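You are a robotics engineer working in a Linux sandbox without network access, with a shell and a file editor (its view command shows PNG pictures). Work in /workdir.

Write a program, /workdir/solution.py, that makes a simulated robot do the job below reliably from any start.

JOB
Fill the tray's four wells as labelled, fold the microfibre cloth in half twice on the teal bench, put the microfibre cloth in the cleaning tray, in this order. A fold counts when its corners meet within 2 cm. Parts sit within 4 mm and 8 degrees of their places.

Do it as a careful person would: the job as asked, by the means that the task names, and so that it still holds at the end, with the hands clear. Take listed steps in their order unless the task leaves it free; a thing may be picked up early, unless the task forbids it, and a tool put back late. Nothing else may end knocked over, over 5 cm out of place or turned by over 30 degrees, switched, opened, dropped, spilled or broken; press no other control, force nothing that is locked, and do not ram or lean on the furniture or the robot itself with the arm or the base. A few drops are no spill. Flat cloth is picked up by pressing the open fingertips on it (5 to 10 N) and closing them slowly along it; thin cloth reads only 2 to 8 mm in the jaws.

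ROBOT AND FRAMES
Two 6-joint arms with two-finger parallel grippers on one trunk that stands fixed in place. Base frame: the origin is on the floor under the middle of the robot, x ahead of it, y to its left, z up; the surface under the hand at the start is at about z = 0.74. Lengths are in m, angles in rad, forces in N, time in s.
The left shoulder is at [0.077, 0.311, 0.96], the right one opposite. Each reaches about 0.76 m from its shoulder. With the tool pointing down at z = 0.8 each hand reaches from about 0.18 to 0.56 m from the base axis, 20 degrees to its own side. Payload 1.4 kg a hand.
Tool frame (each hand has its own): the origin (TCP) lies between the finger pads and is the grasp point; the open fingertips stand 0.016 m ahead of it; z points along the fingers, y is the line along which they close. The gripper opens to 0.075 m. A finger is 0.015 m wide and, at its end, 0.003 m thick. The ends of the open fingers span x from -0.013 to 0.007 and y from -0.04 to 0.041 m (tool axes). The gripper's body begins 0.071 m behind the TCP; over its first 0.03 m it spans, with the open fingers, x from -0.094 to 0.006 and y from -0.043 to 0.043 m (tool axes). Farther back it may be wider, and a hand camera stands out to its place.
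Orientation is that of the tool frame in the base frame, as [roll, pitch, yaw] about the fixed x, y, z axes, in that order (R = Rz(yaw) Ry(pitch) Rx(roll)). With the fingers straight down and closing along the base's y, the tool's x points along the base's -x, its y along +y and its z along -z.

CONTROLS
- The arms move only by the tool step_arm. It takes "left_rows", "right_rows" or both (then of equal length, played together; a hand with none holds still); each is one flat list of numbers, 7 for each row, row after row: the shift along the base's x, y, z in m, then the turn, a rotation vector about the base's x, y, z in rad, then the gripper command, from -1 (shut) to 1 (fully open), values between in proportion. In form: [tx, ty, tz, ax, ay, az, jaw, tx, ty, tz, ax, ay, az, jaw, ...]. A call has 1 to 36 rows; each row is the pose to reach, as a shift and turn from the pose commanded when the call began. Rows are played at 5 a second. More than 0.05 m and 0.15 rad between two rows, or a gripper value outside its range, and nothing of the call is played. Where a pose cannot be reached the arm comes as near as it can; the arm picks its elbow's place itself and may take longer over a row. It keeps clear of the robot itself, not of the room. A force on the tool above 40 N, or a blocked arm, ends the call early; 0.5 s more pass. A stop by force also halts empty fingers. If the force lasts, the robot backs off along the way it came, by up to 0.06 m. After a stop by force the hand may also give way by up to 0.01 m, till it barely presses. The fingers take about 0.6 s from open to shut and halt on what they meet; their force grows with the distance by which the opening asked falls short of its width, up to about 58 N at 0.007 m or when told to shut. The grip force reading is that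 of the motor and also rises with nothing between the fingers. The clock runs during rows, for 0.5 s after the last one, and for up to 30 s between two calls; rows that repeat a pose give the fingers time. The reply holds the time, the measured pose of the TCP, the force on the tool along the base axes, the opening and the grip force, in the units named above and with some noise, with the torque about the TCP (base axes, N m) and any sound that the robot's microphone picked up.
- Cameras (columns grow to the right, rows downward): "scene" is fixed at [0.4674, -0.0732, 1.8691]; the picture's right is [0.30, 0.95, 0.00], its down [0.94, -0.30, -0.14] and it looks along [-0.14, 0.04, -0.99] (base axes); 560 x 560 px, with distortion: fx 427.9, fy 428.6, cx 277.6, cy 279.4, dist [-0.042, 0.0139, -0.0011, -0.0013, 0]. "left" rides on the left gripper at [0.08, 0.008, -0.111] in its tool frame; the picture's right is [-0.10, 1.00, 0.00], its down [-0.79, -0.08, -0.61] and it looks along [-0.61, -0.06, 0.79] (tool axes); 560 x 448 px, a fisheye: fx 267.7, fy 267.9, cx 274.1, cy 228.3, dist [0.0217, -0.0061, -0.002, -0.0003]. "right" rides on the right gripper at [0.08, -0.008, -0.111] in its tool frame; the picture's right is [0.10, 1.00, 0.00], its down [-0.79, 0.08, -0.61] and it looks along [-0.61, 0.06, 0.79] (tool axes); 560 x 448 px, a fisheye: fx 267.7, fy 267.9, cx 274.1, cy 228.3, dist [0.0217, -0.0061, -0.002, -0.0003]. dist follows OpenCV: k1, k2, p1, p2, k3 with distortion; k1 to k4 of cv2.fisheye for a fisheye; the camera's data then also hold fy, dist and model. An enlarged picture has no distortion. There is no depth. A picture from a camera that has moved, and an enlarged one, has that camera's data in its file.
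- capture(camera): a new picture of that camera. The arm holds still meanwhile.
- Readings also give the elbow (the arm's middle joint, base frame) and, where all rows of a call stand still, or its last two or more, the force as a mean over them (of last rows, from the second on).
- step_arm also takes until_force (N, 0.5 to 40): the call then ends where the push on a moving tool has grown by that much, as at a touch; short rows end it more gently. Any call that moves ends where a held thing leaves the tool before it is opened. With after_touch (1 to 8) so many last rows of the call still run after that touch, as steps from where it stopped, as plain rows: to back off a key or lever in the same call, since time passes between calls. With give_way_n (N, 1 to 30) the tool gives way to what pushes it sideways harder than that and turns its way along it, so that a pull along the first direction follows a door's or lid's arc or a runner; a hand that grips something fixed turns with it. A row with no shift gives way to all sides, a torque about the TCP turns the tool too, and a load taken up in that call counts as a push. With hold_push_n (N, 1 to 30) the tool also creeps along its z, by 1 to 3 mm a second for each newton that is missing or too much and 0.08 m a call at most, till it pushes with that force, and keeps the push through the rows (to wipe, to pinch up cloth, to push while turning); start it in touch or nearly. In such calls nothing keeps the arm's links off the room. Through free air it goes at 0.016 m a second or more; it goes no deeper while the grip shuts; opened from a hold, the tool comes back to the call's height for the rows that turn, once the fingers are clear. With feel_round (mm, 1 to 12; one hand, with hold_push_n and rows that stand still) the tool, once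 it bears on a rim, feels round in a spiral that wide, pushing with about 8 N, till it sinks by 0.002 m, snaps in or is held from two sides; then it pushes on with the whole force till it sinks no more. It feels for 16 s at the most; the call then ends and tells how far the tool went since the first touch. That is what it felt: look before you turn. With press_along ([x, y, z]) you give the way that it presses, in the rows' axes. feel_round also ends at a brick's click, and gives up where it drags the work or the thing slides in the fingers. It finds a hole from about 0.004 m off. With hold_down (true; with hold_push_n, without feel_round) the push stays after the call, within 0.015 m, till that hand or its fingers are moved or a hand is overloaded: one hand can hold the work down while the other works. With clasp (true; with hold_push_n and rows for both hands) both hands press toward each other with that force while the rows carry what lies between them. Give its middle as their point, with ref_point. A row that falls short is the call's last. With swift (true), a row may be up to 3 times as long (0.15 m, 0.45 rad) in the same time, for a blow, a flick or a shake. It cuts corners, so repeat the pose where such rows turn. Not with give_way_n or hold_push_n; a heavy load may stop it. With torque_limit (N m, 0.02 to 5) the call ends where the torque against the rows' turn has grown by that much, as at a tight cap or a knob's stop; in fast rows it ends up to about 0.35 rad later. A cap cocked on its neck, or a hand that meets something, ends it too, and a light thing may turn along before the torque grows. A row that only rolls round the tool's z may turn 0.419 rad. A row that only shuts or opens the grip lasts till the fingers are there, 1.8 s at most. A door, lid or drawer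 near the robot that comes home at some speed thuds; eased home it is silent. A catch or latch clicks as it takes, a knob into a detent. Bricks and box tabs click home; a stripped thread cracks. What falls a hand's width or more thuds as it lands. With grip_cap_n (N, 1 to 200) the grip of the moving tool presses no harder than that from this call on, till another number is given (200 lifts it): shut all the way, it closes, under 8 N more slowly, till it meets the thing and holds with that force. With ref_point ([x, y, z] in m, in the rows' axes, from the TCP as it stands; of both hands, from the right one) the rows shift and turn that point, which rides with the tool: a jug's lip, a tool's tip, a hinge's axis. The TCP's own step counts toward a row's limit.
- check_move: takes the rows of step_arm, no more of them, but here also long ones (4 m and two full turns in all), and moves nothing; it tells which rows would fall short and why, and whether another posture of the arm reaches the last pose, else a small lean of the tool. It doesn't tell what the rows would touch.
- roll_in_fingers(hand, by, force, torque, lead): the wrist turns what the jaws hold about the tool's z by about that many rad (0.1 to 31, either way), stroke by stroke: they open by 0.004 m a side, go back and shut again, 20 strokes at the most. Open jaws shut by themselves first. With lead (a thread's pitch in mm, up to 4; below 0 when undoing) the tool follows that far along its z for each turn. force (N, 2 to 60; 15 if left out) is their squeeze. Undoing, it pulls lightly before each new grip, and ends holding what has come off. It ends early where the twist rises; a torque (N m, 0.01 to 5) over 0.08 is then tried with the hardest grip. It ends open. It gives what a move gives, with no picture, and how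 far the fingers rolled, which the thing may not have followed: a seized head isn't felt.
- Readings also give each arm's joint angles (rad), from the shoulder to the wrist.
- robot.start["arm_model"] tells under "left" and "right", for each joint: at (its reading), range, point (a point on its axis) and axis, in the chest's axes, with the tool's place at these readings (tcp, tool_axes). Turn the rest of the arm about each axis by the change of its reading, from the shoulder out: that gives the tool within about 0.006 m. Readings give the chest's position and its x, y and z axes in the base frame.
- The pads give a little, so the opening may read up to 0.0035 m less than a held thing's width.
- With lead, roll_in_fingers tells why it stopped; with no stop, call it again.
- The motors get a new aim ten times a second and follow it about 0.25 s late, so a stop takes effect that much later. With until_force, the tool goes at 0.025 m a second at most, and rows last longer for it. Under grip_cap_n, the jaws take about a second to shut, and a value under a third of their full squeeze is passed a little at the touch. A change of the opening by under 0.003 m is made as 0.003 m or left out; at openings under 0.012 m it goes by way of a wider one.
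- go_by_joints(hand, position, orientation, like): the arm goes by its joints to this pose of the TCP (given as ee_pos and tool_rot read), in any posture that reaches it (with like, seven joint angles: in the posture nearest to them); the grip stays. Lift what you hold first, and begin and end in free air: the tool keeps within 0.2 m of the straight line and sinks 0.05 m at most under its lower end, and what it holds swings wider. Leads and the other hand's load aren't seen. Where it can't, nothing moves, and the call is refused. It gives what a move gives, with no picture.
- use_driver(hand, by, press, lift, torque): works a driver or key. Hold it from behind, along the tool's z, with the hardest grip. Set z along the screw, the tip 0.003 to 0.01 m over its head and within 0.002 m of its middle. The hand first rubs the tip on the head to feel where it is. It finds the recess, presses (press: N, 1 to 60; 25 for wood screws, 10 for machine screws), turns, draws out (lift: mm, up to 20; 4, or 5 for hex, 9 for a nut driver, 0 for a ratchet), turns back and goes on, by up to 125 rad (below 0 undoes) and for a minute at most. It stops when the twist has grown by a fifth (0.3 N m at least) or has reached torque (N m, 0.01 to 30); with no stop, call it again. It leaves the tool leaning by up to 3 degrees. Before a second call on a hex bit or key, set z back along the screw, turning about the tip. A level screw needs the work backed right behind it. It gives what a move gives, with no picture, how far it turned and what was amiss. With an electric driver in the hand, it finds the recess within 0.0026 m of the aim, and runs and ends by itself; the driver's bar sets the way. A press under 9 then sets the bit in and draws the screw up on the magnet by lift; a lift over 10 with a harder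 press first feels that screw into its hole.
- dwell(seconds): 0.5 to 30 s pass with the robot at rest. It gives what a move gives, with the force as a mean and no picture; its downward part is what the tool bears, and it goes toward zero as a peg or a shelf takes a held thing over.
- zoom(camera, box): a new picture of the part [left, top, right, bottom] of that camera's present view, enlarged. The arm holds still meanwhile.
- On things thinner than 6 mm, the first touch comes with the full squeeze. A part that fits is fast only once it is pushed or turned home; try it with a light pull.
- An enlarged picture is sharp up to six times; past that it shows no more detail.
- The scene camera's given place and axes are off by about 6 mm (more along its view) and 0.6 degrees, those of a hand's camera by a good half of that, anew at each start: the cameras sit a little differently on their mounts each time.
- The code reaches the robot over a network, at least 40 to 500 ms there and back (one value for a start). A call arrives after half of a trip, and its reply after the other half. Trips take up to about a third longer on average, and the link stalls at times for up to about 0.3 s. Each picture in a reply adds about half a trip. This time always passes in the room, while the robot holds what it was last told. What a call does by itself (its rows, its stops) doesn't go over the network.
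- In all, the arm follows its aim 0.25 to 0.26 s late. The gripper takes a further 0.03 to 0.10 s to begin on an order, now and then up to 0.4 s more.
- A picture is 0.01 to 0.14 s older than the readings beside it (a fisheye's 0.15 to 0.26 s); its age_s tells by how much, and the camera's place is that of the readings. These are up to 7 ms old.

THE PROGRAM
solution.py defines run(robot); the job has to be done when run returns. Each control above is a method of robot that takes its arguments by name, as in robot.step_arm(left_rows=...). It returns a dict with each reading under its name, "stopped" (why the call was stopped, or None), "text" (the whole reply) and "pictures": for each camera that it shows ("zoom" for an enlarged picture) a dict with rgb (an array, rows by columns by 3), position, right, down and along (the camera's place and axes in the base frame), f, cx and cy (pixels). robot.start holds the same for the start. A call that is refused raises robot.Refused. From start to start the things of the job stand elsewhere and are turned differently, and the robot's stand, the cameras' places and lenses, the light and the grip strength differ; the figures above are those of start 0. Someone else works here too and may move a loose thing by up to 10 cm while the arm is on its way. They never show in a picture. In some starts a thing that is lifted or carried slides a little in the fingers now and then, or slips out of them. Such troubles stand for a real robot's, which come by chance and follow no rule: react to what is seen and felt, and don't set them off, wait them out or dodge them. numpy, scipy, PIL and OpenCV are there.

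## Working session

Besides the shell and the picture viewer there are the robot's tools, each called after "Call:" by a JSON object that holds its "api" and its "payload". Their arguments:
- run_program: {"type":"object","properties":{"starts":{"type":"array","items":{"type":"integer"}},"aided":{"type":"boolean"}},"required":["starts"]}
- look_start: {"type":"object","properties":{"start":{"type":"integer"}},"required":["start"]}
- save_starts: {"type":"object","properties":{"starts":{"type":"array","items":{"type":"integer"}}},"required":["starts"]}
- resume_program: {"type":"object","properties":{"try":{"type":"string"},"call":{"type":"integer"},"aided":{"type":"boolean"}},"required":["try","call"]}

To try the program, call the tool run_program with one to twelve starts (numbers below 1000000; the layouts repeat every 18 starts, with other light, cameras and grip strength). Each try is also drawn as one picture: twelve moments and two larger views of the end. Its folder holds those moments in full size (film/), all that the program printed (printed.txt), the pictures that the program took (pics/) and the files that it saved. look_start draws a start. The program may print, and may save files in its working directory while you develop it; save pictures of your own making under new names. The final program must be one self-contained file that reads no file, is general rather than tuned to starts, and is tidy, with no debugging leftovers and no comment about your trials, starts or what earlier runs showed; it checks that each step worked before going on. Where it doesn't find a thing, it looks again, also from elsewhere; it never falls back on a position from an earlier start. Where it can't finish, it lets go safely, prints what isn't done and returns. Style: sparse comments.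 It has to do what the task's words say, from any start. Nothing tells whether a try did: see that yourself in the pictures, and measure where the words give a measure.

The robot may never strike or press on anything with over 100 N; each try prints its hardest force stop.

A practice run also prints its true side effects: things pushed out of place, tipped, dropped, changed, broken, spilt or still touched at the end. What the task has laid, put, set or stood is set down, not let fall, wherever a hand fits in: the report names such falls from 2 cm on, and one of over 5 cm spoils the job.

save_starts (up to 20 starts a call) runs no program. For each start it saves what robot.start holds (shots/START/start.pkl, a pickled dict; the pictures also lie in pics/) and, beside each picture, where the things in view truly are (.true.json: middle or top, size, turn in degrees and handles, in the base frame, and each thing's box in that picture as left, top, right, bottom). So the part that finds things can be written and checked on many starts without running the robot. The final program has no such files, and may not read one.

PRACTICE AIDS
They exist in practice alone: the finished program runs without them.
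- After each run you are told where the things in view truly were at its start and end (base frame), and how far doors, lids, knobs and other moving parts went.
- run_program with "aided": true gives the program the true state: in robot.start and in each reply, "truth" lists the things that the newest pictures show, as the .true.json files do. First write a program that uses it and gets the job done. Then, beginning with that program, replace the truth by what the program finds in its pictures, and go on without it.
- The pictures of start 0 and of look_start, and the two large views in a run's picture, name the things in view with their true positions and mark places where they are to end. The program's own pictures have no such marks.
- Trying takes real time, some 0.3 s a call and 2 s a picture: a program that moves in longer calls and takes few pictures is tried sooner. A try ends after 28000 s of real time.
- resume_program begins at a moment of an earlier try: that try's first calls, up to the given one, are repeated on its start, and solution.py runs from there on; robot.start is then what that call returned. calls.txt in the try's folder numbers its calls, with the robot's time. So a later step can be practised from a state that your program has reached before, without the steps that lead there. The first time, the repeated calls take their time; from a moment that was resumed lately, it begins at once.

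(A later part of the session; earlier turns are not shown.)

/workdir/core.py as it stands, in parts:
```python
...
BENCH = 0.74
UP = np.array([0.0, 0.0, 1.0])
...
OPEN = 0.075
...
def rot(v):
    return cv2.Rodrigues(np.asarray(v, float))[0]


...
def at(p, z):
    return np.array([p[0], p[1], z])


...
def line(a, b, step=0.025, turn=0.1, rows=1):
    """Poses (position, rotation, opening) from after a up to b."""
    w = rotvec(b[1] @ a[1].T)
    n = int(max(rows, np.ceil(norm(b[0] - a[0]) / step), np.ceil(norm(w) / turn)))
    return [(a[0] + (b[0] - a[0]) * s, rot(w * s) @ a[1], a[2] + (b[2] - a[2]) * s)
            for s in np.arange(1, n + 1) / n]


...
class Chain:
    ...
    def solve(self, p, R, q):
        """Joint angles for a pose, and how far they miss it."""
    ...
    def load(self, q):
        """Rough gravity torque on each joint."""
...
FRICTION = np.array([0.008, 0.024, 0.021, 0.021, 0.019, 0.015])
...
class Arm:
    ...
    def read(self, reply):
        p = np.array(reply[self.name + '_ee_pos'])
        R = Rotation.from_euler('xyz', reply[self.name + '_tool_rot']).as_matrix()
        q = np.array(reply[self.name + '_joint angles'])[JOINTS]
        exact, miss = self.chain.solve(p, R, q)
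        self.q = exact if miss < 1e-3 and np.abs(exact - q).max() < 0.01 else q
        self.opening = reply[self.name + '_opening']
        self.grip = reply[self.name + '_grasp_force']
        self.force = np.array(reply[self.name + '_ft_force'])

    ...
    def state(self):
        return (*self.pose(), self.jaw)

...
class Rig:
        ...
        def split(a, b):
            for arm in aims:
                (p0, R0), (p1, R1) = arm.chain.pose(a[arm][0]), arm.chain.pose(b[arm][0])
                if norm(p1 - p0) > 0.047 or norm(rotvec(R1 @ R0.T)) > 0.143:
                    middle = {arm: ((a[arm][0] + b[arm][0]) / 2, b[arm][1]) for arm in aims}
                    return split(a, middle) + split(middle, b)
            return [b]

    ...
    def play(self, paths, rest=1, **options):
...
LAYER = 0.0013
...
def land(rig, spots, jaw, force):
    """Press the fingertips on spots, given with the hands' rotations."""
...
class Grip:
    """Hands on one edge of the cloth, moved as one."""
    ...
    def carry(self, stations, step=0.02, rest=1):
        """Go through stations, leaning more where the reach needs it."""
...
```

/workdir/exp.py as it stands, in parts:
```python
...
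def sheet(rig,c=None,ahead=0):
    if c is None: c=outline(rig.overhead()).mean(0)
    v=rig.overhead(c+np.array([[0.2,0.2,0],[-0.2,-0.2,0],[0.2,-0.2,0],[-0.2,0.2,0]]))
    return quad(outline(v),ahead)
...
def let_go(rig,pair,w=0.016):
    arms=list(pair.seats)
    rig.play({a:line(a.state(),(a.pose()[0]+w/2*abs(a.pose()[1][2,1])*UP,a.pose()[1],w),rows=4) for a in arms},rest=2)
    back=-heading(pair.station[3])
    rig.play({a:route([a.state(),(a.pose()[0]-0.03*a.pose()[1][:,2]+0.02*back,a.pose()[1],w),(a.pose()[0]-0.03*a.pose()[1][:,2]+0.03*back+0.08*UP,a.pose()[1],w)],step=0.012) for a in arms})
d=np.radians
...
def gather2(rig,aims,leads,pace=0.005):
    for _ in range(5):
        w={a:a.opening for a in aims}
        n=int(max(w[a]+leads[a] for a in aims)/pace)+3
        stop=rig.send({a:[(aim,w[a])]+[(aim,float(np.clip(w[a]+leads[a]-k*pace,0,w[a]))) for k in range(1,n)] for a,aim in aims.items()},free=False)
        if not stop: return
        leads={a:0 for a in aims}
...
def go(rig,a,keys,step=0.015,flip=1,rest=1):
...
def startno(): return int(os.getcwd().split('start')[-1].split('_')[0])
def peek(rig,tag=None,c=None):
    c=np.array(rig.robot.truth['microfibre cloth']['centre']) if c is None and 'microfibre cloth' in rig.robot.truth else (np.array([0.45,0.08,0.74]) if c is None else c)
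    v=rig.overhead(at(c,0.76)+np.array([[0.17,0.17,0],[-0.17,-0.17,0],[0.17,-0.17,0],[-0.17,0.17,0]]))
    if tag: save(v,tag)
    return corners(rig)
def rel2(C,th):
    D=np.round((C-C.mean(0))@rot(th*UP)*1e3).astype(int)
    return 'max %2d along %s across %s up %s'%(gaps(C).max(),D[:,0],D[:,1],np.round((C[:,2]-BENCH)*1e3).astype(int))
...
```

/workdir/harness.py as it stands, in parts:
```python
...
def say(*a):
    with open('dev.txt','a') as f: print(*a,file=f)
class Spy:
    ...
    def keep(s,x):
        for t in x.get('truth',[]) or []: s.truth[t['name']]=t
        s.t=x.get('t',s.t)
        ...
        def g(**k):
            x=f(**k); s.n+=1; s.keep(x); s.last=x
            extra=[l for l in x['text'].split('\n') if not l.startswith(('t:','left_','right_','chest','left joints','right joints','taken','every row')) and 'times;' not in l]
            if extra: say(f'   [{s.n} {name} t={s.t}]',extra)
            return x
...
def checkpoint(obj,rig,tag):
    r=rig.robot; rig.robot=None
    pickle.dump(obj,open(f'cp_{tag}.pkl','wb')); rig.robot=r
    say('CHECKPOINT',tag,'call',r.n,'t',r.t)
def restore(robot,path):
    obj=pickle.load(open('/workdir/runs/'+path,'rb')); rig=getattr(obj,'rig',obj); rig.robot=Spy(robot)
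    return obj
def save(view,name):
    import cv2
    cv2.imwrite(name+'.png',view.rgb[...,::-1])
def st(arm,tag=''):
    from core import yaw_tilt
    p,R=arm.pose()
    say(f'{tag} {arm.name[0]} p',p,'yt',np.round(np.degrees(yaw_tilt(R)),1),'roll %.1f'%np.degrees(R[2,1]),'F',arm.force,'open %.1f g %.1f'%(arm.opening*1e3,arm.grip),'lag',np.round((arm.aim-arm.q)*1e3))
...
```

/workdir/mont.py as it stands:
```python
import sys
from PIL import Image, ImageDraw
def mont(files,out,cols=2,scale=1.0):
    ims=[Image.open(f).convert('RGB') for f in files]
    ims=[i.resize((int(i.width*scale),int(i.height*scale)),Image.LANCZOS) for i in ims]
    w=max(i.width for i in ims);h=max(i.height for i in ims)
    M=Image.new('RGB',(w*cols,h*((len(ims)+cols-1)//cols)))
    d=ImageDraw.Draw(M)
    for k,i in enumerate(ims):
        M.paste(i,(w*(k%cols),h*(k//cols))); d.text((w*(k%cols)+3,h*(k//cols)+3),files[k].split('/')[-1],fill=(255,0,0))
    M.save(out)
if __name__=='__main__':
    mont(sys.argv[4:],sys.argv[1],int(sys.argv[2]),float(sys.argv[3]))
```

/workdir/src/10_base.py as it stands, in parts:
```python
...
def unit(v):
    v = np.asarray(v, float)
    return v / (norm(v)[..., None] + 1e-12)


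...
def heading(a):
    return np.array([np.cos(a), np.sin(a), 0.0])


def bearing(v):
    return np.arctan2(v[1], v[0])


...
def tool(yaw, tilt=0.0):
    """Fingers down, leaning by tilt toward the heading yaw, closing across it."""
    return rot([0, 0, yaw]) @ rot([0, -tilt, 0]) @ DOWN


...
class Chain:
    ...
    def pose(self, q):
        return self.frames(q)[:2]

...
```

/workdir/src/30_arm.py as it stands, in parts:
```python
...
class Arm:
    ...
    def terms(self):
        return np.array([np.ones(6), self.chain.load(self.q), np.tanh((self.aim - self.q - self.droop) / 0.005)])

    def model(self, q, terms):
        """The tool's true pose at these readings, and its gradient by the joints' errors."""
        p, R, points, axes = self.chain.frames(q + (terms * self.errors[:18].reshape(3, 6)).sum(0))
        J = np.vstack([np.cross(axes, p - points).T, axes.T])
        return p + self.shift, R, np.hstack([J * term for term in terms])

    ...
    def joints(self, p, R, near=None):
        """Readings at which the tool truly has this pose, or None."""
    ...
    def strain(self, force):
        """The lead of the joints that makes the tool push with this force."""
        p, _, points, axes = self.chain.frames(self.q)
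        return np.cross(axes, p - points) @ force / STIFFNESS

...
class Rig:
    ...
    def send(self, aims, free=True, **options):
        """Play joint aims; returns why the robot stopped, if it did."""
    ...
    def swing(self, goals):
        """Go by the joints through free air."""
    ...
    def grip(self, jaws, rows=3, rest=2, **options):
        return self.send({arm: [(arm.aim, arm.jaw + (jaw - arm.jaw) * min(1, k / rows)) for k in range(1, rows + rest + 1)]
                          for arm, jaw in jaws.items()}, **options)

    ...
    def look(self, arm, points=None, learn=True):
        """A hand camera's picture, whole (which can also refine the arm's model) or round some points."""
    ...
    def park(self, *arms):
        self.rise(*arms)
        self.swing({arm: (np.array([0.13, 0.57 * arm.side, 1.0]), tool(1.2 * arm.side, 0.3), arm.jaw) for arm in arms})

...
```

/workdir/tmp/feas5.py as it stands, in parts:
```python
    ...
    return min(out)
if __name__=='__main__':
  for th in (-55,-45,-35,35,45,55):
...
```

```bash
cd /workdir; for r in runs/036_*; do echo "== $r"; grep -E "FOLD1|slip|^hang|^laid|^END|step_arm|OutOfReach|Trouble|Error" $r/dev.txt | cut -c1-150; done; python mont.py tmp/m.png 4 0.55 runs/036_start{136,137,154,166,172,173}/e.png runs/036_start{166,172,173}/w0.png runs/036_start{166,172,173}/l.png
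```

```text
== runs/036_start130
FOLD1 near-far L [-1.  4. -2.] R [ 0.  1. -2.]
    raise OutOfReach(f'the {arm.name} hand cannot reach {np.round(p, 2)}')
core.OutOfReach: the left hand cannot reach [0.54 0.15 0.84]
== runs/036_start134
FOLD1 near-far L [-1.  4. -2.] R [-2.  1. -2.]
    raise OutOfReach(f'the {arm.name} hand cannot reach {np.round(p, 2)}')
core.OutOfReach: the left hand cannot reach [0.53 0.15 0.84]
== runs/036_start136
   [42 step_arm t=59.0] ['stopped in row 14 (left hand): the held thing left the tool; the commanded pose is now the measured one']
FOLD1 near-far L [-1. -1. -2.] R [-4. -1. -1.]
   [68 step_arm t=134.3] ['stopped in row 9 (left hand): the held thing left the tool; the commanded pose is now the measured one']
slip [13. 13.]
hang max 41 along [-16  16  14 -13] across [ -1 -13   3  10] up [ 1  1 15 18]
laid max 29 along [  9   8  -5 -12] across [ -4 -12   6   9] up [3 6 4 3]
END max 29 along [  9   9  -5 -12] across [ -4 -11   7   9] up [2 6 4 3]
== runs/036_start137
FOLD1 near-far L [-3.  6. -2.] R [-1.  4. -2.]
slip [10.  6.]
hang max 34 along [ -3   8  13 -19] across [-4 -6  6  4] up [ 4  7 17 24]
laid max 28 along [  9   8  -2 -14] across [-6 -9  6  8] up [2 4 5 1]
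END max 29 along [  9   8  -2 -15] across [-6 -9  6  9] up [2 4 5 1]
== runs/036_start148
FOLD1 near-far L [ 1.  4. -2.] R [-6.  2. -2.]
    raise OutOfReach(f'the {arm.name} hand cannot reach {np.round(p, 2)}')
core.OutOfReach: the left hand cannot reach [0.53 0.14 0.84]
== runs/036_start152
FOLD1 near-far L [ 0.  3. -2.] R [ 0.  1. -2.]
    raise OutOfReach(f'the {arm.name} hand cannot reach {np.round(p, 2)}')
core.OutOfReach: the left hand cannot reach [0.53 0.15 0.84]
== runs/036_start154
FOLD1 near-far L [-8.  6. -1.] R [ 1.  4. -2.]
slip [13. -2.]
hang max 41 along [-17  12  21 -17] across [ 0 -4 -3  7] up [ 1 15 16 17]
laid max 21 along [10  0 -2 -8] across [-3 -1 -3  8] up [2 4 6 1]
END max 21 along [10  0 -1 -8] across [-4 -1 -4  8] up [2 4 6 1]
== runs/036_start155
FOLD1 near-far L [-1.  5. -2.] R [ 1.  4. -2.]
    raise OutOfReach(f'the {arm.name} hand cannot reach {np.round(p, 2)}')
core.OutOfReach: the left hand cannot reach [0.53 0.15 0.84]
== runs/036_start166
FOLD1 near-far L [-1.  4. -2.] R [ 0.  4. -2.]
slip [ 6. -5.]
hang max 30 along [-10   9  15 -14] across [ 6 -8  5 -2] up [23 21 26 29]
laid max 18 along [ 0  5  1 -6] across [ 9 -8  5 -6] up [2 4 6 1]
END max 19 along [-1  5  2 -6] across [10 -8  4 -6] up [2 4 5 1]
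== runs/036_start172
FOLD1 near-far L [ 2.  2. -2.] R [-1.  1. -2.]
   [62 step_arm t=110.9] ['stopped in row 12 (right hand): the held thing left the tool; the commanded pose is now the measured one']
slip [15.  1.]
hang max 43 along [-18  18  20 -21] across [ 10 -14   2   2] up [ 1  3 14 13]
laid max 20 along [ 6  2 -5 -3] across [ 9 -5  4 -9] up [3 4 6 1]
END max 20 along [ 5  2 -4 -4] across [ 9 -5  5 -9] up [3 4 6 1]
== runs/036_start173
FOLD1 near-far L [-1.  4. -2.] R [-1.  4. -2.]
slip [13. 11.]
hang max 24 along [  0   2   8 -10] across [-1 -4  3  2] up [ 6  5 23 25]
   [74 step_arm t=168.0] ["right hand out of reach, approached as far as the arm can: row 27 (row 27: the arm would meet the robot's body; short by 0.
laid max 48 along [ 16  18  -5 -29] across [ -1  -1  14 -12] up [1 5 1 1]
END max 48 along [ 16  18  -5 -29] across [ -1  -1  14 -12] up [1 5 1 1]
```

View /workdir/tmp/m.png

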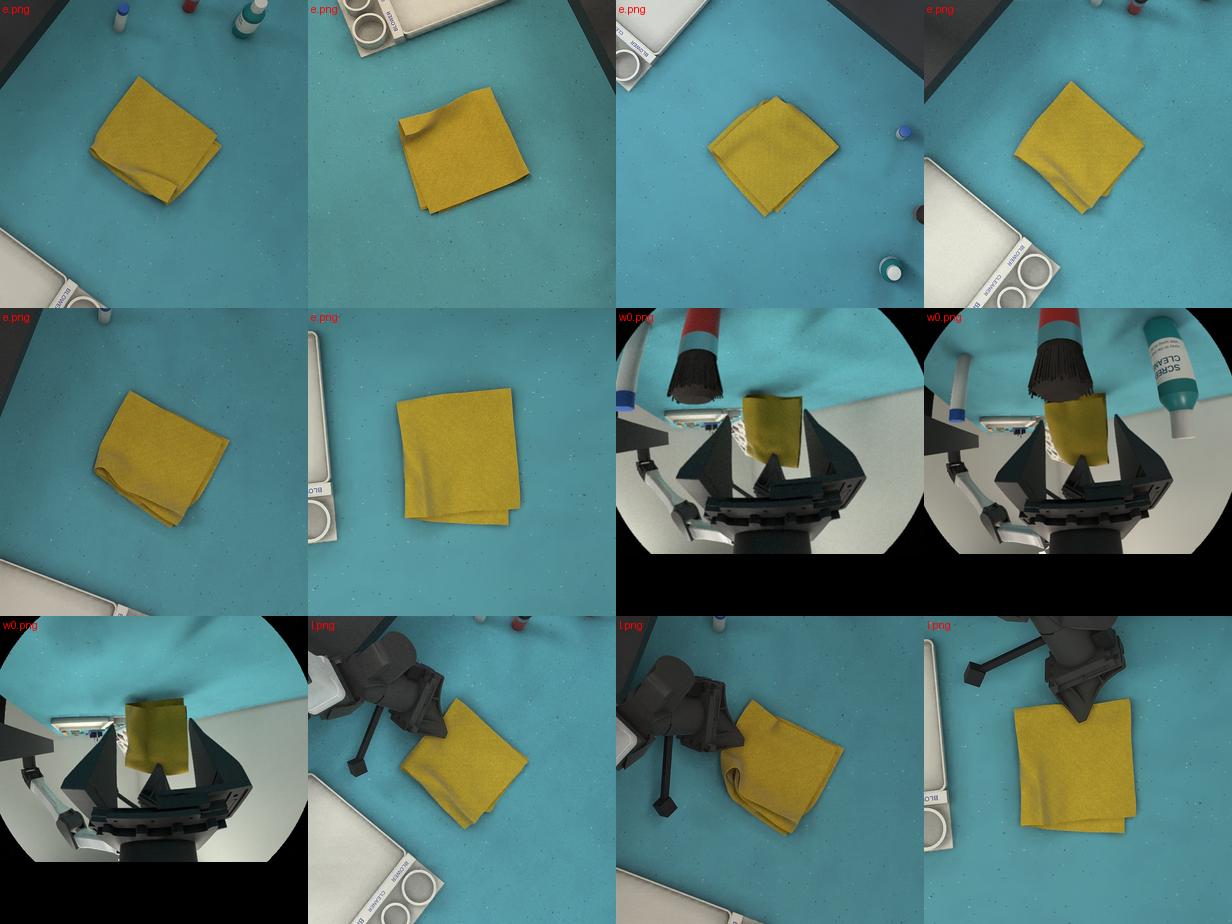

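```bash
cd /workdir; grep -H "CHECKPOINT f1" runs/036_*/dev.txt | sed -E 's/runs.//; s/.dev.txt:CHECKPOINT f1 call/ /; s/ t .*//' | tr '\n' ';'
cat >> exp.py <<'EOF'
def hp(a,m,ahead,roll,tilt,flip=1):
    R=rot(ahead*UP)@rot([0,-roll,0])@tool(flip*np.pi/2,tilt)
    return m-R@[0.002,0,0.013],R,a.jaw
def diamond(rig,inset=0.02,w=0.074,tilt=44,air=0,lays=1):
    L,Rr=rig.arms; th0=d(46)
    C=sheet(rig,ahead=th0); ey=unit(at(C[3]-C[2],0)); ex=np.cross(ey,UP)
    far=(C[2]+C[3])/2; width=(far-(C[0]+C[1])/2)@ex
    G={Rr:(at(far-(width-inset)*ex,BENCH+2*LAYER),tool(bearing(ex),d(tilt)))}
    rig.swing({a:(at(g[0],0.84),g[1],w) for a,g in G.items()})
    aims=land(rig,G,w,10); gather2(rig,aims,{Rr:0}); rig.grip({Rr:0},1,2,free=False); st(Rr,'shut')
    C=peek(rig,'sg'); say('slip',np.round([(C[0]-C[3])@ey*1e3,(C[2]-C[1])@ey*1e3]))
    p,R=Rr.pose(); k=np.r_[p+R@[0.002,0,0.013],bearing(ex)-np.pi/2,0,d(tilt)]
    th=d(38); u=heading(th); end=np.array([0.32,-0.02,BENCH])
    k=go(rig,Rr,[k,np.r_[k[:3]+[0.03,0.03,0.12],k[3],0,d((tilt+air)/2)],np.r_[k[:3]+[0.03,0.03,0.215],k[3],0,d(air)]]); C=peek(rig,'u'); say('hang',rel2(C,k[3]))
    S=lambda s,h,r: np.r_[end+s*u+h*UP,th,r,d(air)]
    for n in range(lays):
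        k=go(rig,Rr,[k,S(0.2,0.215,0.5),S(0.27,0.2,0.8)]); C=peek(rig,'v%d'%n); say('hang',rel2(C,th))
        k=go(rig,Rr,[k,S(0.2,0.165,0.8),S(0,0.012,0.8)],0.012); say('laid',rel2(peek(rig,'l%d'%n),th))
        if n<lays-1: k=go(rig,Rr,[k,S(0.1,0.12,0.5),S(0.15,0.215,0.5)])
    let_go(rig,Grip(rig,[Rr],th),0.036); rig.park(Rr); say('END',rel2(peek(rig,'e'),th)); checkpoint(rig,rig,'f2')
def cp(robot,tag,run='036'): return restore(robot,'%s_start%d/cp_%s.pkl'%(run,startno(),tag))
EOF
cat > solution.py <<'EOF'
import sys; sys.path.insert(0,'/workdir')
from exp import *
@guarded
def run(robot):
    rig=cp(robot,'f1'); diamond(rig,lays=2)
EOF
```

```text
036_start130  54;036_start134  56;036_start136  57;036_start137  56;036_start148  57;036_start152  56;036_start154  55;036_start155  55;036_start166  57;036_start172  54;036_start173  56;
```

Call:
{"api": "resume_program", "payload": {"try": "036_start173", "call": 56, "aided": true}}

```text
start 173: the program ran to its end; ended at 140 s after 8 calls; force stops 0; side effects: ct cloth is still touched; picture: runs/037_start173/film.png
truly, at the start (base frame, m): air blower middle [0.444, 0.444, 0.792], turned -100.0 degrees; screen cleaner middle [0.265, 0.491, 0.794], turned -112.0 degrees; dust brush middle [0.248, 0.429, 0.781], turned -83.0 degrees; swab tube middle [0.235, 0.329, 0.779], turned -120.0 degrees; microfibre cloth middle [0.398, 0.103, 0.742], its own corners [[0.239, 0.259, 0.741], [0.239, -0.054, 0.741], [0.558, -0.049, 0.741], [0.554, 0.256, 0.741]], 96% lying open; teal bench top [0.498, -0.225, 0.74], turned -90.0 degrees; tray top [0.313, -0.215, 0.744], turned -90.0 degrees; cleaning tray middle [0.35, -0.215, 0.754], turned -90.0 degrees
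truly, at the end (base frame, m): air blower middle [0.444, 0.444, 0.792], turned -100.0 degrees; screen cleaner middle [0.265, 0.491, 0.794], turned -112.0 degrees; dust brush middle [0.248, 0.429, 0.781], turned -83.0 degrees; swab tube middle [0.235, 0.329, 0.779], turned -120.0 degrees; microfibre cloth middle [0.461, 0.077, 0.744], its own corners [[0.381, 0.219, 0.741], [0.61, 0.011, 0.741], [0.609, 0.009, 0.742], [0.384, 0.218, 0.742]], 43% lying open; teal bench top [0.498, -0.225, 0.74], turned -90.0 degrees; tray top [0.313, -0.215, 0.744], turned -90.0 degrees; cleaning tray middle [0.35, -0.215, 0.754], turned -90.0 degrees
```

Call:
{"api": "resume_program", "payload": {"try": "036_start136", "call": 57, "aided": true}}

```text
start 136: the program ran to its end; ended at 133 s after 9 calls; force stops 0; side effects: ct cloth is still touched; picture: runs/038_start136/film.png
truly, at the start (base frame, m): air blower middle [0.205, 0.399, 0.792], turned -126.0 degrees; screen cleaner middle [0.426, 0.351, 0.794], turned -79.0 degrees; dust brush middle [0.328, 0.337, 0.781], turned 8.0 degrees; swab tube middle [0.248, 0.232, 0.779], turned -112.0 degrees; microfibre cloth middle [0.441, 0.057, 0.742], its own corners [[0.249, 0.17, 0.741], [0.324, -0.133, 0.741], [0.633, -0.053, 0.741], [0.557, 0.242, 0.741]], 99% lying open; teal bench top [0.498, -0.275, 0.74], turned -90.0 degrees; tray top [0.313, -0.265, 0.744], turned -90.0 degrees; cleaning tray middle [0.35, -0.265, 0.754], turned -90.0 degrees
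truly, at the end (base frame, m): air blower middle [0.205, 0.399, 0.792], turned -126.0 degrees; screen cleaner middle [0.426, 0.351, 0.794], turned -79.0 degrees; dust brush middle [0.328, 0.337, 0.781], turned 8.0 degrees; swab tube middle [0.248, 0.232, 0.779], turned -112.0 degrees; microfibre cloth middle [0.462, 0.08, 0.745], its own corners [[0.393, 0.227, 0.741], [0.61, 0.016, 0.741], [0.609, 0.02, 0.742], [0.39, 0.222, 0.743]], 40% lying open; teal bench top [0.498, -0.275, 0.74], turned -90.0 degrees; tray top [0.313, -0.265, 0.744], turned -90.0 degrees; cleaning tray middle [0.35, -0.265, 0.754], turned -90.0 degrees
```

Call:
{"api": "resume_program", "payload": {"try": "036_start134", "call": 56, "aided": true}}

```text
start 134: the program ran to its end; ended at 129 s after 10 calls; force stops 0; side effects: ct cloth is still touched; picture: runs/039_start134/film.png
truly, at the start (base frame, m): air blower middle [0.382, 0.44, 0.792], turned 157.0 degrees; screen cleaner middle [0.41, 0.37, 0.794], turned 46.0 degrees; dust brush middle [0.308, 0.456, 0.781], turned 148.0 degrees; swab tube middle [0.241, 0.297, 0.779], turned -90.0 degrees; microfibre cloth middle [0.428, 0.105, 0.742], its own corners [[0.246, 0.233, 0.741], [0.296, -0.075, 0.741], [0.61, -0.02, 0.741], [0.558, 0.281, 0.741]], 99% lying open; teal bench top [0.498, -0.225, 0.74], turned -90.0 degrees; tray top [0.313, -0.215, 0.744], turned -90.0 degrees; cleaning tray middle [0.35, -0.215, 0.754], turned -90.0 degrees
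truly, at the end (base frame, m): air blower middle [0.382, 0.44, 0.792], turned 157.0 degrees; screen cleaner middle [0.41, 0.37, 0.794], turned 46.0 degrees; dust brush middle [0.308, 0.456, 0.781], turned 148.0 degrees; swab tube middle [0.241, 0.297, 0.779], turned -90.0 degrees; microfibre cloth middle [0.46, 0.089, 0.746], its own corners [[0.4, 0.241, 0.741], [0.602, 0.015, 0.741], [0.604, 0.015, 0.743], [0.405, 0.238, 0.743]], 41% lying open; teal bench top [0.498, -0.225, 0.74], turned -90.0 degrees; tray top [0.313, -0.215, 0.744], turned -90.0 degrees; cleaning tray middle [0.35, -0.215, 0.754], turned -90.0 degrees
```

```bash
cd /workdir; cat > sum.sh <<'EOF'
#!/bin/bash
for r in $(ls -d /workdir/runs/* | tail -$1); do echo "== $(basename $r)"; grep -E "${2:-FOLD1|slip|^hang|^laid|^END|step_arm|OutOfReach:|Trouble:|Error}" $r/dev.txt | cut -c1-${W:-150}; done
EOF
chmod +x sum.sh; ./sum.sh 3; python mont.py tmp/m.png 3 0.6 runs/03[789]_*/l0.png runs/03[789]_*/e.png
```

```text
== 037_start173
slip [ 3. -1.]
core.OutOfReach: the right hand cannot reach [0.45 0.09 0.88]
== 038_start136
   [6 step_arm t=128.6] ['stopped in row 11 (right hand): the held thing left the tool; the commanded pose is now the measured one']
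slip [1. 4.]
core.OutOfReach: the right hand cannot reach [0.45 0.09 0.88]
== 039_start134
slip [ 6. -1.]
core.OutOfReach: the right hand cannot reach [0.45 0.1  0.87]Traceback (most recent call last):
  File "/workdir/mont.py", line 13, in <module>
    mont(sys.argv[4:],sys.argv[1],int(sys.argv[2]),float(sys.argv[3]))
    ~~~~^^^^^^^^^^^^^^^^^^^^^^^^^^^^^^^^^^^^^^^^^^^^^^^^^^^^^^^^^^^^^^
  File "/workdir/mont.py", line 4, in mont
    ims=[Image.open(f).convert('RGB') for f in files]
         ~~~~~~~~~~^^^
    fp = builtins.open(filename, "rb")
FileNotFoundError: [Errno 2] No such file or directory: 'runs/03[789]_*/l0.png'
```

View /workdir/tmp/m.png

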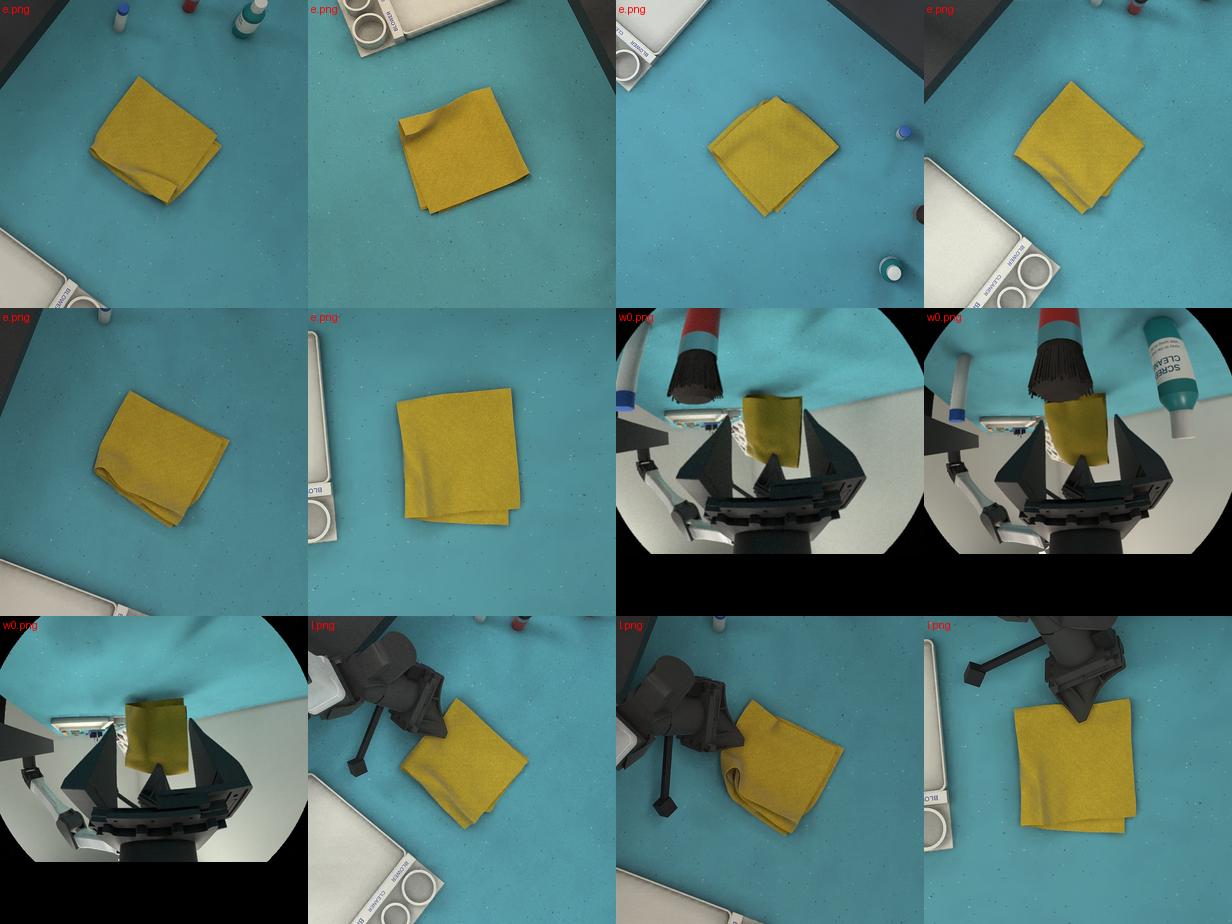

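```bash
cd /workdir; cat > dry.py <<'EOF'
import sys,os,pickle,glob,json,numpy as np,importlib
sys.path.insert(0,'/workdir')
import core
from core import *
from PIL import Image
def load_pic(f):
    j=json.load(open(f[:-4]+'.json')); j['rgb']=np.array(Image.open(f).convert('RGB')); return j
class Dry:
    class Refused(Exception): pass
    def __init__(s,rig,run,call):
        s.rig=rig; s.start={}; s.t=0; s.q={a.name:a.q.copy() for a in rig.arms}; s.c={a.name:a.aim.copy() for a in rig.arms}; s.j={a.name:a.jaw for a in rig.arms}
        s.pic=None; s.run=run
    def reply(s):
        r=dict(t=s.t,text='',stopped=None,pictures={},truth=s.truth)
        for a in s.rig.arms:
            p,R=a.chain.pose(s.q[a.name]); n=a.name
            r[n+'_ee_pos']=p; r[n+'_tool_rot']=Rotation.from_matrix(R).as_euler('xyz'); r[n+'_joint angles']=np.insert(s.q[n],2,0)
            r[n+'_opening']=max(s.j[n],0.004); r[n+'_grasp_force']=0; r[n+'_ft_force']=[0,0,0]
        return r
    def step_arm(s,**k):
        for a in s.rig.arms:
            rows=k.get(a.name+'_rows')
            if rows is None: continue
            p0,R0=a.chain.pose(s.c[a.name])
            for row in np.reshape(rows,(-1,7)):
                q,miss=a.chain.solve(p0+row[:3],rot(row[3:6])@R0,s.c[a.name]); s.c[a.name]=q; s.j[a.name]=(row[6]+1)/2*OPEN
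                s.q[a.name]=np.clip(s.q[a.name],q-a.droop-FRICTION,q-a.droop+FRICTION)
        s.t+=len(rows if rows is not None else k.get('left_rows'))/35+0.5
        return s.reply()
    def capture(s,camera):
        r=s.reply(); r['pictures']={camera:s.pic}; return r
    def zoom(s,camera,box):
        r=s.reply(); r['pictures']={'zoom':s.pic}; return r
if __name__=='__main__':
    run,tag=sys.argv[1:3]
    os.makedirs('/workdir/tmp/dry_'+run.split('_')[1],exist_ok=True); os.chdir('/workdir/tmp/dry_'+run.split('_')[1])
    import harness,exp,solution
    def say(*a): print(*a)
    def restore(robot,path):
        obj=pickle.load(open('/workdir/runs/%s/cp_%s.pkl'%(run,tag),'rb')); rig=getattr(obj,'rig',obj)
        dry=Dry(rig,run,0); dry.pic=load_pic(sorted(glob.glob('/workdir/runs/%s/pics/*zoom*.png'%run))[int(sys.argv[3])])
        dry.truth=[dict(name='microfibre cloth',centre=[0.45,0.1,0.74],own_corners=np.zeros((4,3)),top_z=0)]
        rig.robot=harness.Spy(dry); rig.robot.keep(dry.reply()); return obj
    for m in (harness,exp,solution): m.say=say; m.restore=restore; m.checkpoint=lambda *a:None
    solution.run(None)
EOF
python - <<'EOF'
s=open('/workdir/exp.py').read()
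old=s[s.index("    k=go(rig,Rr,[k,np.r_[k[:3]+[0.03,0.03,0.12],k[3]"):s.index("def cp(robot")]
new='''    k=go(rig,Rr,[k,k+[0.02,0.02,0.12,0,0,0],k+[0.02,0.02,0.215,0,0,0]]); C=peek(rig,'u'); say('hang',rel2(C,k[3]))
    S=lambda s,h,r: np.r_[end+s*u+h*UP,th,r,d(air)]
    k=S(0.2,0.215,0.75); rig.play({Rr:line(Rr.state(),hp(Rr,k[:3],*k[3:]),0.015,0.07)})
    for n in range(lays):
        k=go(rig,Rr,[k,S(0.27,0.2,0.85)]); C=peek(rig,'v%d'%n); say('hang',rel2(C,th))
        k=go(rig,Rr,[k,S(0.2,0.165,0.8),S(0,0.012,0.8)],0.012); say('laid',rel2(peek(rig,'l%d'%n),th))
        if n<lays-1: k=go(rig,Rr,[k,S(0.1,0.12,0.6),S(0.17,0.215,0.7)])
    let_go(rig,Grip(rig,[Rr],th),0.036); rig.park(Rr); say('END',rel2(peek(rig,'e'),th)); checkpoint(rig,rig,'f2')
'''
open('/workdir/exp.py','w').write(s.replace(old,new))
EOF
ls runs/036_start134/pics | tail -4; python dry.py 036_start134 f1 -1
```

```text
071_scene.json
071_scene.png
072_zoom.json
072_zoom.png
   [1 capture t=0] ['']
   [2 zoom t=0] ['']
   [3 step_arm t=6.1] ['']
   [4 step_arm t=8.0] ['']
   [5 step_arm t=9.9] ['']
   [6 step_arm t=13.8] ['']
   [7 step_arm t=14.9] ['']
shut r p [0.392  0.0164 0.7098] yt [43.4 33.3] roll -0.2 F [0 0 0] open 4.0 g 0.0 lag [ 8. 23. 19. 20. 17. -8.]
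   [8 zoom t=14.9] ['']
slip [0. 0.]
   [9 step_arm t=19.8] ['']
   [10 zoom t=19.8] ['']
hang max  0 along [0 0 0 0] across [0 0 0 0] up [-740 -740 -740 -740]
   [11 step_arm t=25.3] ['']
   [12 step_arm t=27.400000000000002] ['']
   [13 zoom t=27.400000000000002] ['']
hang max  0 along [0 0 0 0] across [0 0 0 0] up [-740 -740 -740 -740]
   [14 step_arm t=34.1] ['']
   [15 zoom t=34.1] ['']
laid max  0 along [0 0 0 0] across [0 0 0 0] up [-740 -740 -740 -740]
   [16 step_arm t=38.800000000000004] ['']
   [17 step_arm t=41.300000000000004] ['']
   [18 zoom t=41.300000000000004] ['']
hang max  0 along [0 0 0 0] across [0 0 0 0] up [-740 -740 -740 -740]
   [19 step_arm t=48.00000000000001] ['']
   [20 zoom t=48.00000000000001] ['']
laid max  0 along [0 0 0 0] across [0 0 0 0] up [-740 -740 -740 -740]
   [21 step_arm t=49.70000000000001] ['']
   [22 step_arm t=53.00000000000001] ['']
   [23 step_arm t=54.50000000000001] ['']
   [24 step_arm t=61.400000000000006] ['']
   [25 zoom t=61.400000000000006] ['']
END max  0 along [0 0 0 0] across [0 0 0 0] up [-740 -740 -740 -740]
```

```bash
cd /workdir; python - <<'EOF'
s=open('dry.py').read()
s=s.replace("text=''","text='t: 0'").replace("                s.q[a.name]=np.clip(s.q[a.name],q-a.droop-FRICTION,q-a.droop+FRICTION)\n","""                s.q[a.name]=np.clip(s.q[a.name],q-a.droop-FRICTION,q-a.droop+FRICTION)
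                P,Q=a.model(s.q[a.name],a.terms())[:2]
                if (P+toe(Q))[2]<BENCH: s.q[a.name]=a.joints(P+UP*(BENCH-(P+toe(Q))[2]),Q,s.q[a.name]) if a.joints(P+UP*(BENCH-(P+toe(Q))[2]),Q,s.q[a.name]) is not None else s.q[a.name]
""")
open('dry.py','w').write(s)
EOF
python dry.py 036_start134 f1 -1 | tail -3
```

```text
hang max  0 along [0 0 0 0] across [0 0 0 0] up [-740 -740 -740 -740]
laid max  0 along [0 0 0 0] across [0 0 0 0] up [-740 -740 -740 -740]
END max  0 along [0 0 0 0] across [0 0 0 0] up [-740 -740 -740 -740]
```

Call:
{"api": "resume_program", "payload": {"try": "036_start173", "call": 56, "aided": true}}

```text
start 173: the program ran to its end; ended at 191 s after 25 calls; force stops 0; side effects: none; picture: runs/040_start173/film.png
truly, at the start (base frame, m): air blower middle [0.444, 0.444, 0.792], turned -100.0 degrees; screen cleaner middle [0.265, 0.491, 0.794], turned -112.0 degrees; dust brush middle [0.248, 0.429, 0.781], turned -83.0 degrees; swab tube middle [0.235, 0.329, 0.779], turned -120.0 degrees; microfibre cloth middle [0.398, 0.103, 0.742], its own corners [[0.239, 0.259, 0.741], [0.239, -0.054, 0.741], [0.558, -0.049, 0.741], [0.554, 0.256, 0.741]], 96% lying open; teal bench top [0.498, -0.225, 0.74], turned -90.0 degrees; tray top [0.313, -0.215, 0.744], turned -90.0 degrees; cleaning tray middle [0.35, -0.215, 0.754], turned -90.0 degrees
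truly, at the end (base frame, m): air blower middle [0.444, 0.444, 0.792], turned -100.0 degrees; screen cleaner middle [0.265, 0.491, 0.794], turned -112.0 degrees; dust brush middle [0.248, 0.429, 0.781], turned -83.0 degrees; swab tube middle [0.235, 0.329, 0.779], turned -120.0 degrees; microfibre cloth middle [0.385, 0.034, 0.747], its own corners [[0.473, 0.092, 0.742], [0.467, 0.101, 0.745], [0.459, 0.112, 0.743], [0.447, 0.115, 0.744]], 26% lying open; teal bench top [0.498, -0.225, 0.74], turned -90.0 degrees; tray top [0.313, -0.215, 0.744], turned -90.0 degrees; bridge bar middle [0.214, -0.615, 0.745], turned -90.0 degrees; thumb nut middle [0.27, -0.615, 0.747], turned 0.0 degrees; white phone middle [0.283, -0.49, 0.745], turned -90.0 degrees; thumb nut middle [0.328, -0.615, 0.747], turned 0.0 degrees; pressure plate middle [0.283, -0.74, 0.748], turned -90.0 degrees; green pad middle [0.423, -0.45, 0.744], turned 0.0 degrees; red pad middle [0.423, -0.78, 0.744], turned 0.0 degrees
```

Call:
{"api": "resume_program", "payload": {"try": "036_start136", "call": 57, "aided": true}}

```text
start 136: the program ran to its end; ended at 179 s after 27 calls; force stops 0; side effects: none; picture: runs/041_start136/film.png
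truly, at the start (base frame, m): air blower middle [0.205, 0.399, 0.792], turned -126.0 degrees; screen cleaner middle [0.426, 0.351, 0.794], turned -79.0 degrees; dust brush middle [0.328, 0.337, 0.781], turned 8.0 degrees; swab tube middle [0.248, 0.232, 0.779], turned -112.0 degrees; microfibre cloth middle [0.441, 0.057, 0.742], its own corners [[0.249, 0.17, 0.741], [0.324, -0.133, 0.741], [0.633, -0.053, 0.741], [0.557, 0.242, 0.741]], 99% lying open; teal bench top [0.498, -0.275, 0.74], turned -90.0 degrees; tray top [0.313, -0.265, 0.744], turned -90.0 degrees; cleaning tray middle [0.35, -0.265, 0.754], turned -90.0 degrees
truly, at the end (base frame, m): air blower middle [0.205, 0.399, 0.792], turned -126.0 degrees; screen cleaner middle [0.426, 0.351, 0.794], turned -79.0 degrees; dust brush middle [0.328, 0.337, 0.781], turned 8.0 degrees; swab tube middle [0.248, 0.232, 0.779], turned -112.0 degrees; microfibre cloth middle [0.395, 0.014, 0.755], its own corners [[0.485, 0.019, 0.754], [0.472, 0.016, 0.741], [0.493, 0.04, 0.751], [0.469, 0.054, 0.748]], 22% lying open; teal bench top [0.498, -0.275, 0.74], turned -90.0 degrees; tray top [0.313, -0.265, 0.744], turned -90.0 degrees; bridge bar middle [0.214, -0.665, 0.745], turned -90.0 degrees; white phone middle [0.283, -0.54, 0.745], turned -90.0 degrees; thumb nut middle [0.27, -0.665, 0.747], turned 0.0 degrees; thumb nut middle [0.328, -0.665, 0.747], turned 0.0 degrees; pressure plate middle [0.283, -0.79, 0.748], turned -90.0 degrees; green pad middle [0.423, -0.5, 0.744], turned 0.0 degrees
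```

Call:
{"api": "resume_program", "payload": {"try": "036_start134", "call": 56, "aided": true}}

```text
start 134: the program ran to its end; ended at 170 s after 27 calls; force stops 0; side effects: none; picture: runs/042_start134/film.png
truly, at the start (base frame, m): air blower middle [0.382, 0.44, 0.792], turned 157.0 degrees; screen cleaner middle [0.41, 0.37, 0.794], turned 46.0 degrees; dust brush middle [0.308, 0.456, 0.781], turned 148.0 degrees; swab tube middle [0.241, 0.297, 0.779], turned -90.0 degrees; microfibre cloth middle [0.428, 0.105, 0.742], its own corners [[0.246, 0.233, 0.741], [0.296, -0.075, 0.741], [0.61, -0.02, 0.741], [0.558, 0.281, 0.741]], 99% lying open; teal bench top [0.498, -0.225, 0.74], turned -90.0 degrees; tray top [0.313, -0.215, 0.744], turned -90.0 degrees; cleaning tray middle [0.35, -0.215, 0.754], turned -90.0 degrees
truly, at the end (base frame, m): air blower middle [0.382, 0.44, 0.792], turned 157.0 degrees; screen cleaner middle [0.41, 0.37, 0.794], turned 46.0 degrees; dust brush middle [0.308, 0.456, 0.781], turned 148.0 degrees; swab tube middle [0.241, 0.297, 0.779], turned -90.0 degrees; microfibre cloth middle [0.395, 0.025, 0.748], its own corners [[0.504, 0.041, 0.744], [0.493, 0.062, 0.745], [0.464, 0.088, 0.742], [0.447, 0.084, 0.741]], 26% lying open; teal bench top [0.498, -0.225, 0.74], turned -90.0 degrees; tray top [0.313, -0.215, 0.744], turned -90.0 degrees; bridge bar middle [0.214, -0.615, 0.745], turned -90.0 degrees; thumb nut middle [0.27, -0.615, 0.747], turned 0.0 degrees; white phone middle [0.283, -0.49, 0.745], turned -90.0 degrees; thumb nut middle [0.328, -0.615, 0.747], turned 0.0 degrees; pressure plate middle [0.283, -0.74, 0.748], turned -90.0 degrees; green pad middle [0.423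, -0.45, 0.744], turned 0.0 degrees; red pad middle [0.423, -0.78, 0.744], turned 0.0 degrees
```

```bash
cd /workdir; ./sum.sh 3; python mont.py tmp/m.png 3 0.6 runs/04[012]_*/sg.png runs/04[012]_*/l0.png runs/04[012]_*/e.png
```

```text
== 040_start173
slip [ 4. -2.]
hang max 24 along [ -3   6   8 -11] across [-2  5  6 -8] up [46 51 55 54]
hang max 37 along [  5   6   3 -14] across [-16  -4   4  16] up [29 30 32 26]
   [14 step_arm t=161.1] ["right hand out of reach, approached as far as the arm can: row 27 (row 27: the arm would meet the robot's body; short by 0.
laid max 28 along [ 1  2  2 -5] across [-16  -4  10  11] up [2 4 3 2]
hang max 44 along [  7   9   5 -22] across [-16  -6   5  17] up [33 34 36 28]
   [19 step_arm t=176.4] ["right hand out of reach, approached as far as the arm can: row 27 (row 27: the arm would meet the robot's body; short by 0.
laid max 35 along [ 1  2  2 -5] across [-17  -7   7  17] up [2 5 2 4]
   [22 step_arm t=180.6] ["right hand out of reach, approached as far as the arm can: row 3 (row 3: the arm would meet the robot's body; short by 0.01
END max 35 along [ 1  2  2 -5] across [-17  -7   7  17] up [2 5 3 4]
== 041_start136
slip [-1.  1.]
hang max 29 along [  0   3   8 -11] across [ -2 -14  12   5] up [19 14 25 28]
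hang max 36 along [  3 -20  15   3] across [-4 -6 -9 19] up [19 20 28 15]
   [16 step_arm t=151.4] ["right hand out of reach, approached as far as the arm can: row 28 (row 28: the arm would meet the robot's body; short by 0.
laid max 37 along [  0 -16  15   1] across [-9 -8 -7 24] up [23  1 21  6]
hang max 49 along [ 10 -16  21 -15] across [ -8 -18  -3  28] up [28 35 33 19]
   [21 step_arm t=165.9] ["right hand out of reach, approached as far as the arm can: row 28 (row 28: the arm would meet the robot's body; short by 0.
laid max 39 along [ -4 -15  15   5] across [-13  -9  -2  24] up [17  1 13  9]
   [24 step_arm t=169.2] ["right hand out of reach, approached as far as the arm can: row 3 (row 3: the arm would meet the robot's body; short by 0.00
END max 39 along [ -4 -16  15   5] across [-14  -8  -2  24] up [14  1 11  8]
== 042_start134
slip [3. 0.]
hang max 45 along [-14  16  21 -22] across [ 5 -5 -6  6] up [29 27 35 43]
hang max 58 along [  6   2   5 -13] across [-30 -12  18  24] up [17 15 27 13]
laid max 65 along [  3   8   3 -14] across [-36 -12  22  27] up [5 5 4 1]
hang max 70 along [ 12   6   6 -24] across [-33 -14  20  26] up [17 17 27 25]
laid max 71 along [  4   9   2 -14] across [-38 -15  23  30] up [4 5 2 1]
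   [24 step_arm t=159.9] ["right hand out of reach, approached as far as the arm can: row 4 (row 4: the arm would meet the robot's body; short by 0.00
END max 71 along [  4   8   2 -14] across [-38 -15  23  30] up [4 5 2 1]
```

View /workdir/tmp/m.png

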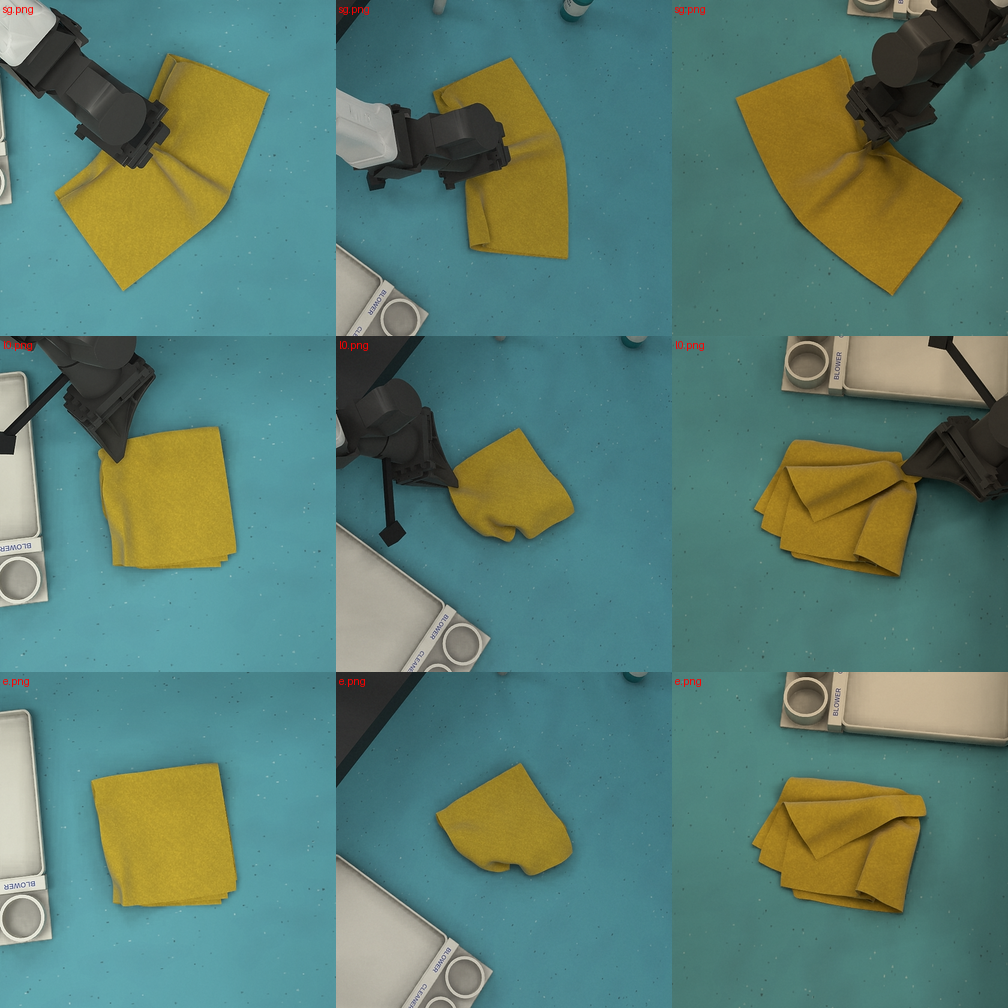

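```bash
cd /workdir; cat >> exp.py <<'EOF'
def stripframe(rig,th=d(46)):
    C=sheet(rig,ahead=th); ey=unit(at(C[3]-C[2],0)); ex=np.cross(ey,UP)
    far=(C[2]+C[3])/2; return far,ex,ey,(far-(C[0]+C[1])/2)@ex
def slip(rig,ey,C0=None):
    C=peek(rig); s='slip %s'%np.round([(C[0]-C[3])@ey*1e3,(C[2]-C[1])@ey*1e3])
    if C0 is not None: s+=' moved B,T left %s right %s'%(np.round([(C0[0]-C[0])@ey*1e3,(C0[3]-C[3])@ey*1e3]),np.round([(C[1]-C0[1])@ey*1e3,(C[2]-C0[2])@ey*1e3]))
    say(s); return C
def staged(rig,forces,insets=(0.022,0.022),tilts=(5,46),stages=(60,45,30,15,0),w=0.074):
    L,Rr=rig.arms; far,ex,ey,width=stripframe(rig); ahead=bearing(ex)-np.pi/2
    spots=[at(far-insets[0]*ex,BENCH+2*LAYER),at(far-(width-insets[1])*ex,BENCH+2*LAYER)]
    G={a:(p,tool(ahead-a.side*np.pi/2,d(t))) for a,p,t in zip(rig.arms,spots,tilts)}
    rig.swing({a:(at(g[0],0.83)+0.02*(a.side<0)*-ex,g[1],w) for a,g in G.items()})
    aims=land(rig,G,w,min(forces)); aims={a:aims[a]+a.strain(-(f-min(forces))*UP) for a,f in zip(rig.arms,forces)}
    rig.send({a:[(q,w)]*3 for a,q in aims.items()},free=False); C0=slip(rig,ey)
    for a in G: st(a,'press')
    for n,o in enumerate(stages):
        for _ in range(3):
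            s=rig.send({a:[(q,j) for j in np.linspace(a.opening,o/1e3,4)]+[(q,o/1e3)]*2 for a,q in aims.items()},free=False)
            if not s: break
        slip(rig,ey,C0); save(rig.look(L,at(far,0.745)+np.array([0.045*ey,-0.045*ey]),learn=False),'z%d'%n)
    return Grip(rig,list(G),ahead)
EOF
cat > solution.py <<'EOF'
import sys; sys.path.insert(0,'/workdir')
from exp import *
@guarded
def run(robot):
    rig=cp(robot,'f1'); pair=staged(rig,(9,9))
    m=pair.station; pair.carry([np.r_[m[:3]+0.16*UP,m[3],0]],0.015); say('hang',rel2(peek(rig,'u'),m[3]))
    L=rig.left; save(rig.look(L,L.pose()[0]+np.array([[0.04,0.04,0],[-0.04,-0.04,-0.04]]),learn=False),'z5')
EOF
python dry.py 036_start136 f1 -1 | tail -3
```

```text
slip [0. 0.] moved B,T left [0. 0.] right [0. 0.]
slip [0. 0.] moved B,T left [0. 0.] right [0. 0.]
hang max  0 along [0 0 0 0] across [0 0 0 0] up [-740 -740 -740 -740]
```

Call:
{"api": "resume_program", "payload": {"try": "036_start173", "call": 56, "aided": true}}

```text
start 173: the program ran to its end; ended at 165 s after 30 calls; force stops 0; side effects: ct cloth is still touched; picture: runs/043_start173/film.png
truly, at the start (base frame, m): air blower middle [0.444, 0.444, 0.792], turned -100.0 degrees; screen cleaner middle [0.265, 0.491, 0.794], turned -112.0 degrees; dust brush middle [0.248, 0.429, 0.781], turned -83.0 degrees; swab tube middle [0.235, 0.329, 0.779], turned -120.0 degrees; microfibre cloth middle [0.398, 0.103, 0.742], its own corners [[0.239, 0.259, 0.741], [0.239, -0.054, 0.741], [0.558, -0.049, 0.741], [0.554, 0.256, 0.741]], 96% lying open; teal bench top [0.498, -0.225, 0.74], turned -90.0 degrees; tray top [0.313, -0.215, 0.744], turned -90.0 degrees; cleaning tray middle [0.35, -0.215, 0.754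], turned -90.0 degrees
truly, at the end (base frame, m): air blower middle [0.444, 0.444, 0.792], turned -100.0 degrees; screen cleaner middle [0.265, 0.491, 0.794], turned -112.0 degrees; dust brush middle [0.248, 0.429, 0.781], turned -83.0 degrees; swab tube middle [0.235, 0.329, 0.779], turned -120.0 degrees; microfibre cloth middle [0.479, 0.099, 0.833], its own corners [[0.533, 0.148, 0.758], [0.543, 0.132, 0.766], [0.549, 0.132, 0.768], [0.524, 0.155, 0.771]], 9% lying open; teal bench top [0.498, -0.225, 0.74], turned -90.0 degrees; tray top [0.313, -0.215, 0.744], turned -90.0 degrees; cleaning tray middle [0.35, -0.215, 0.754], turned -90.0 degrees
```

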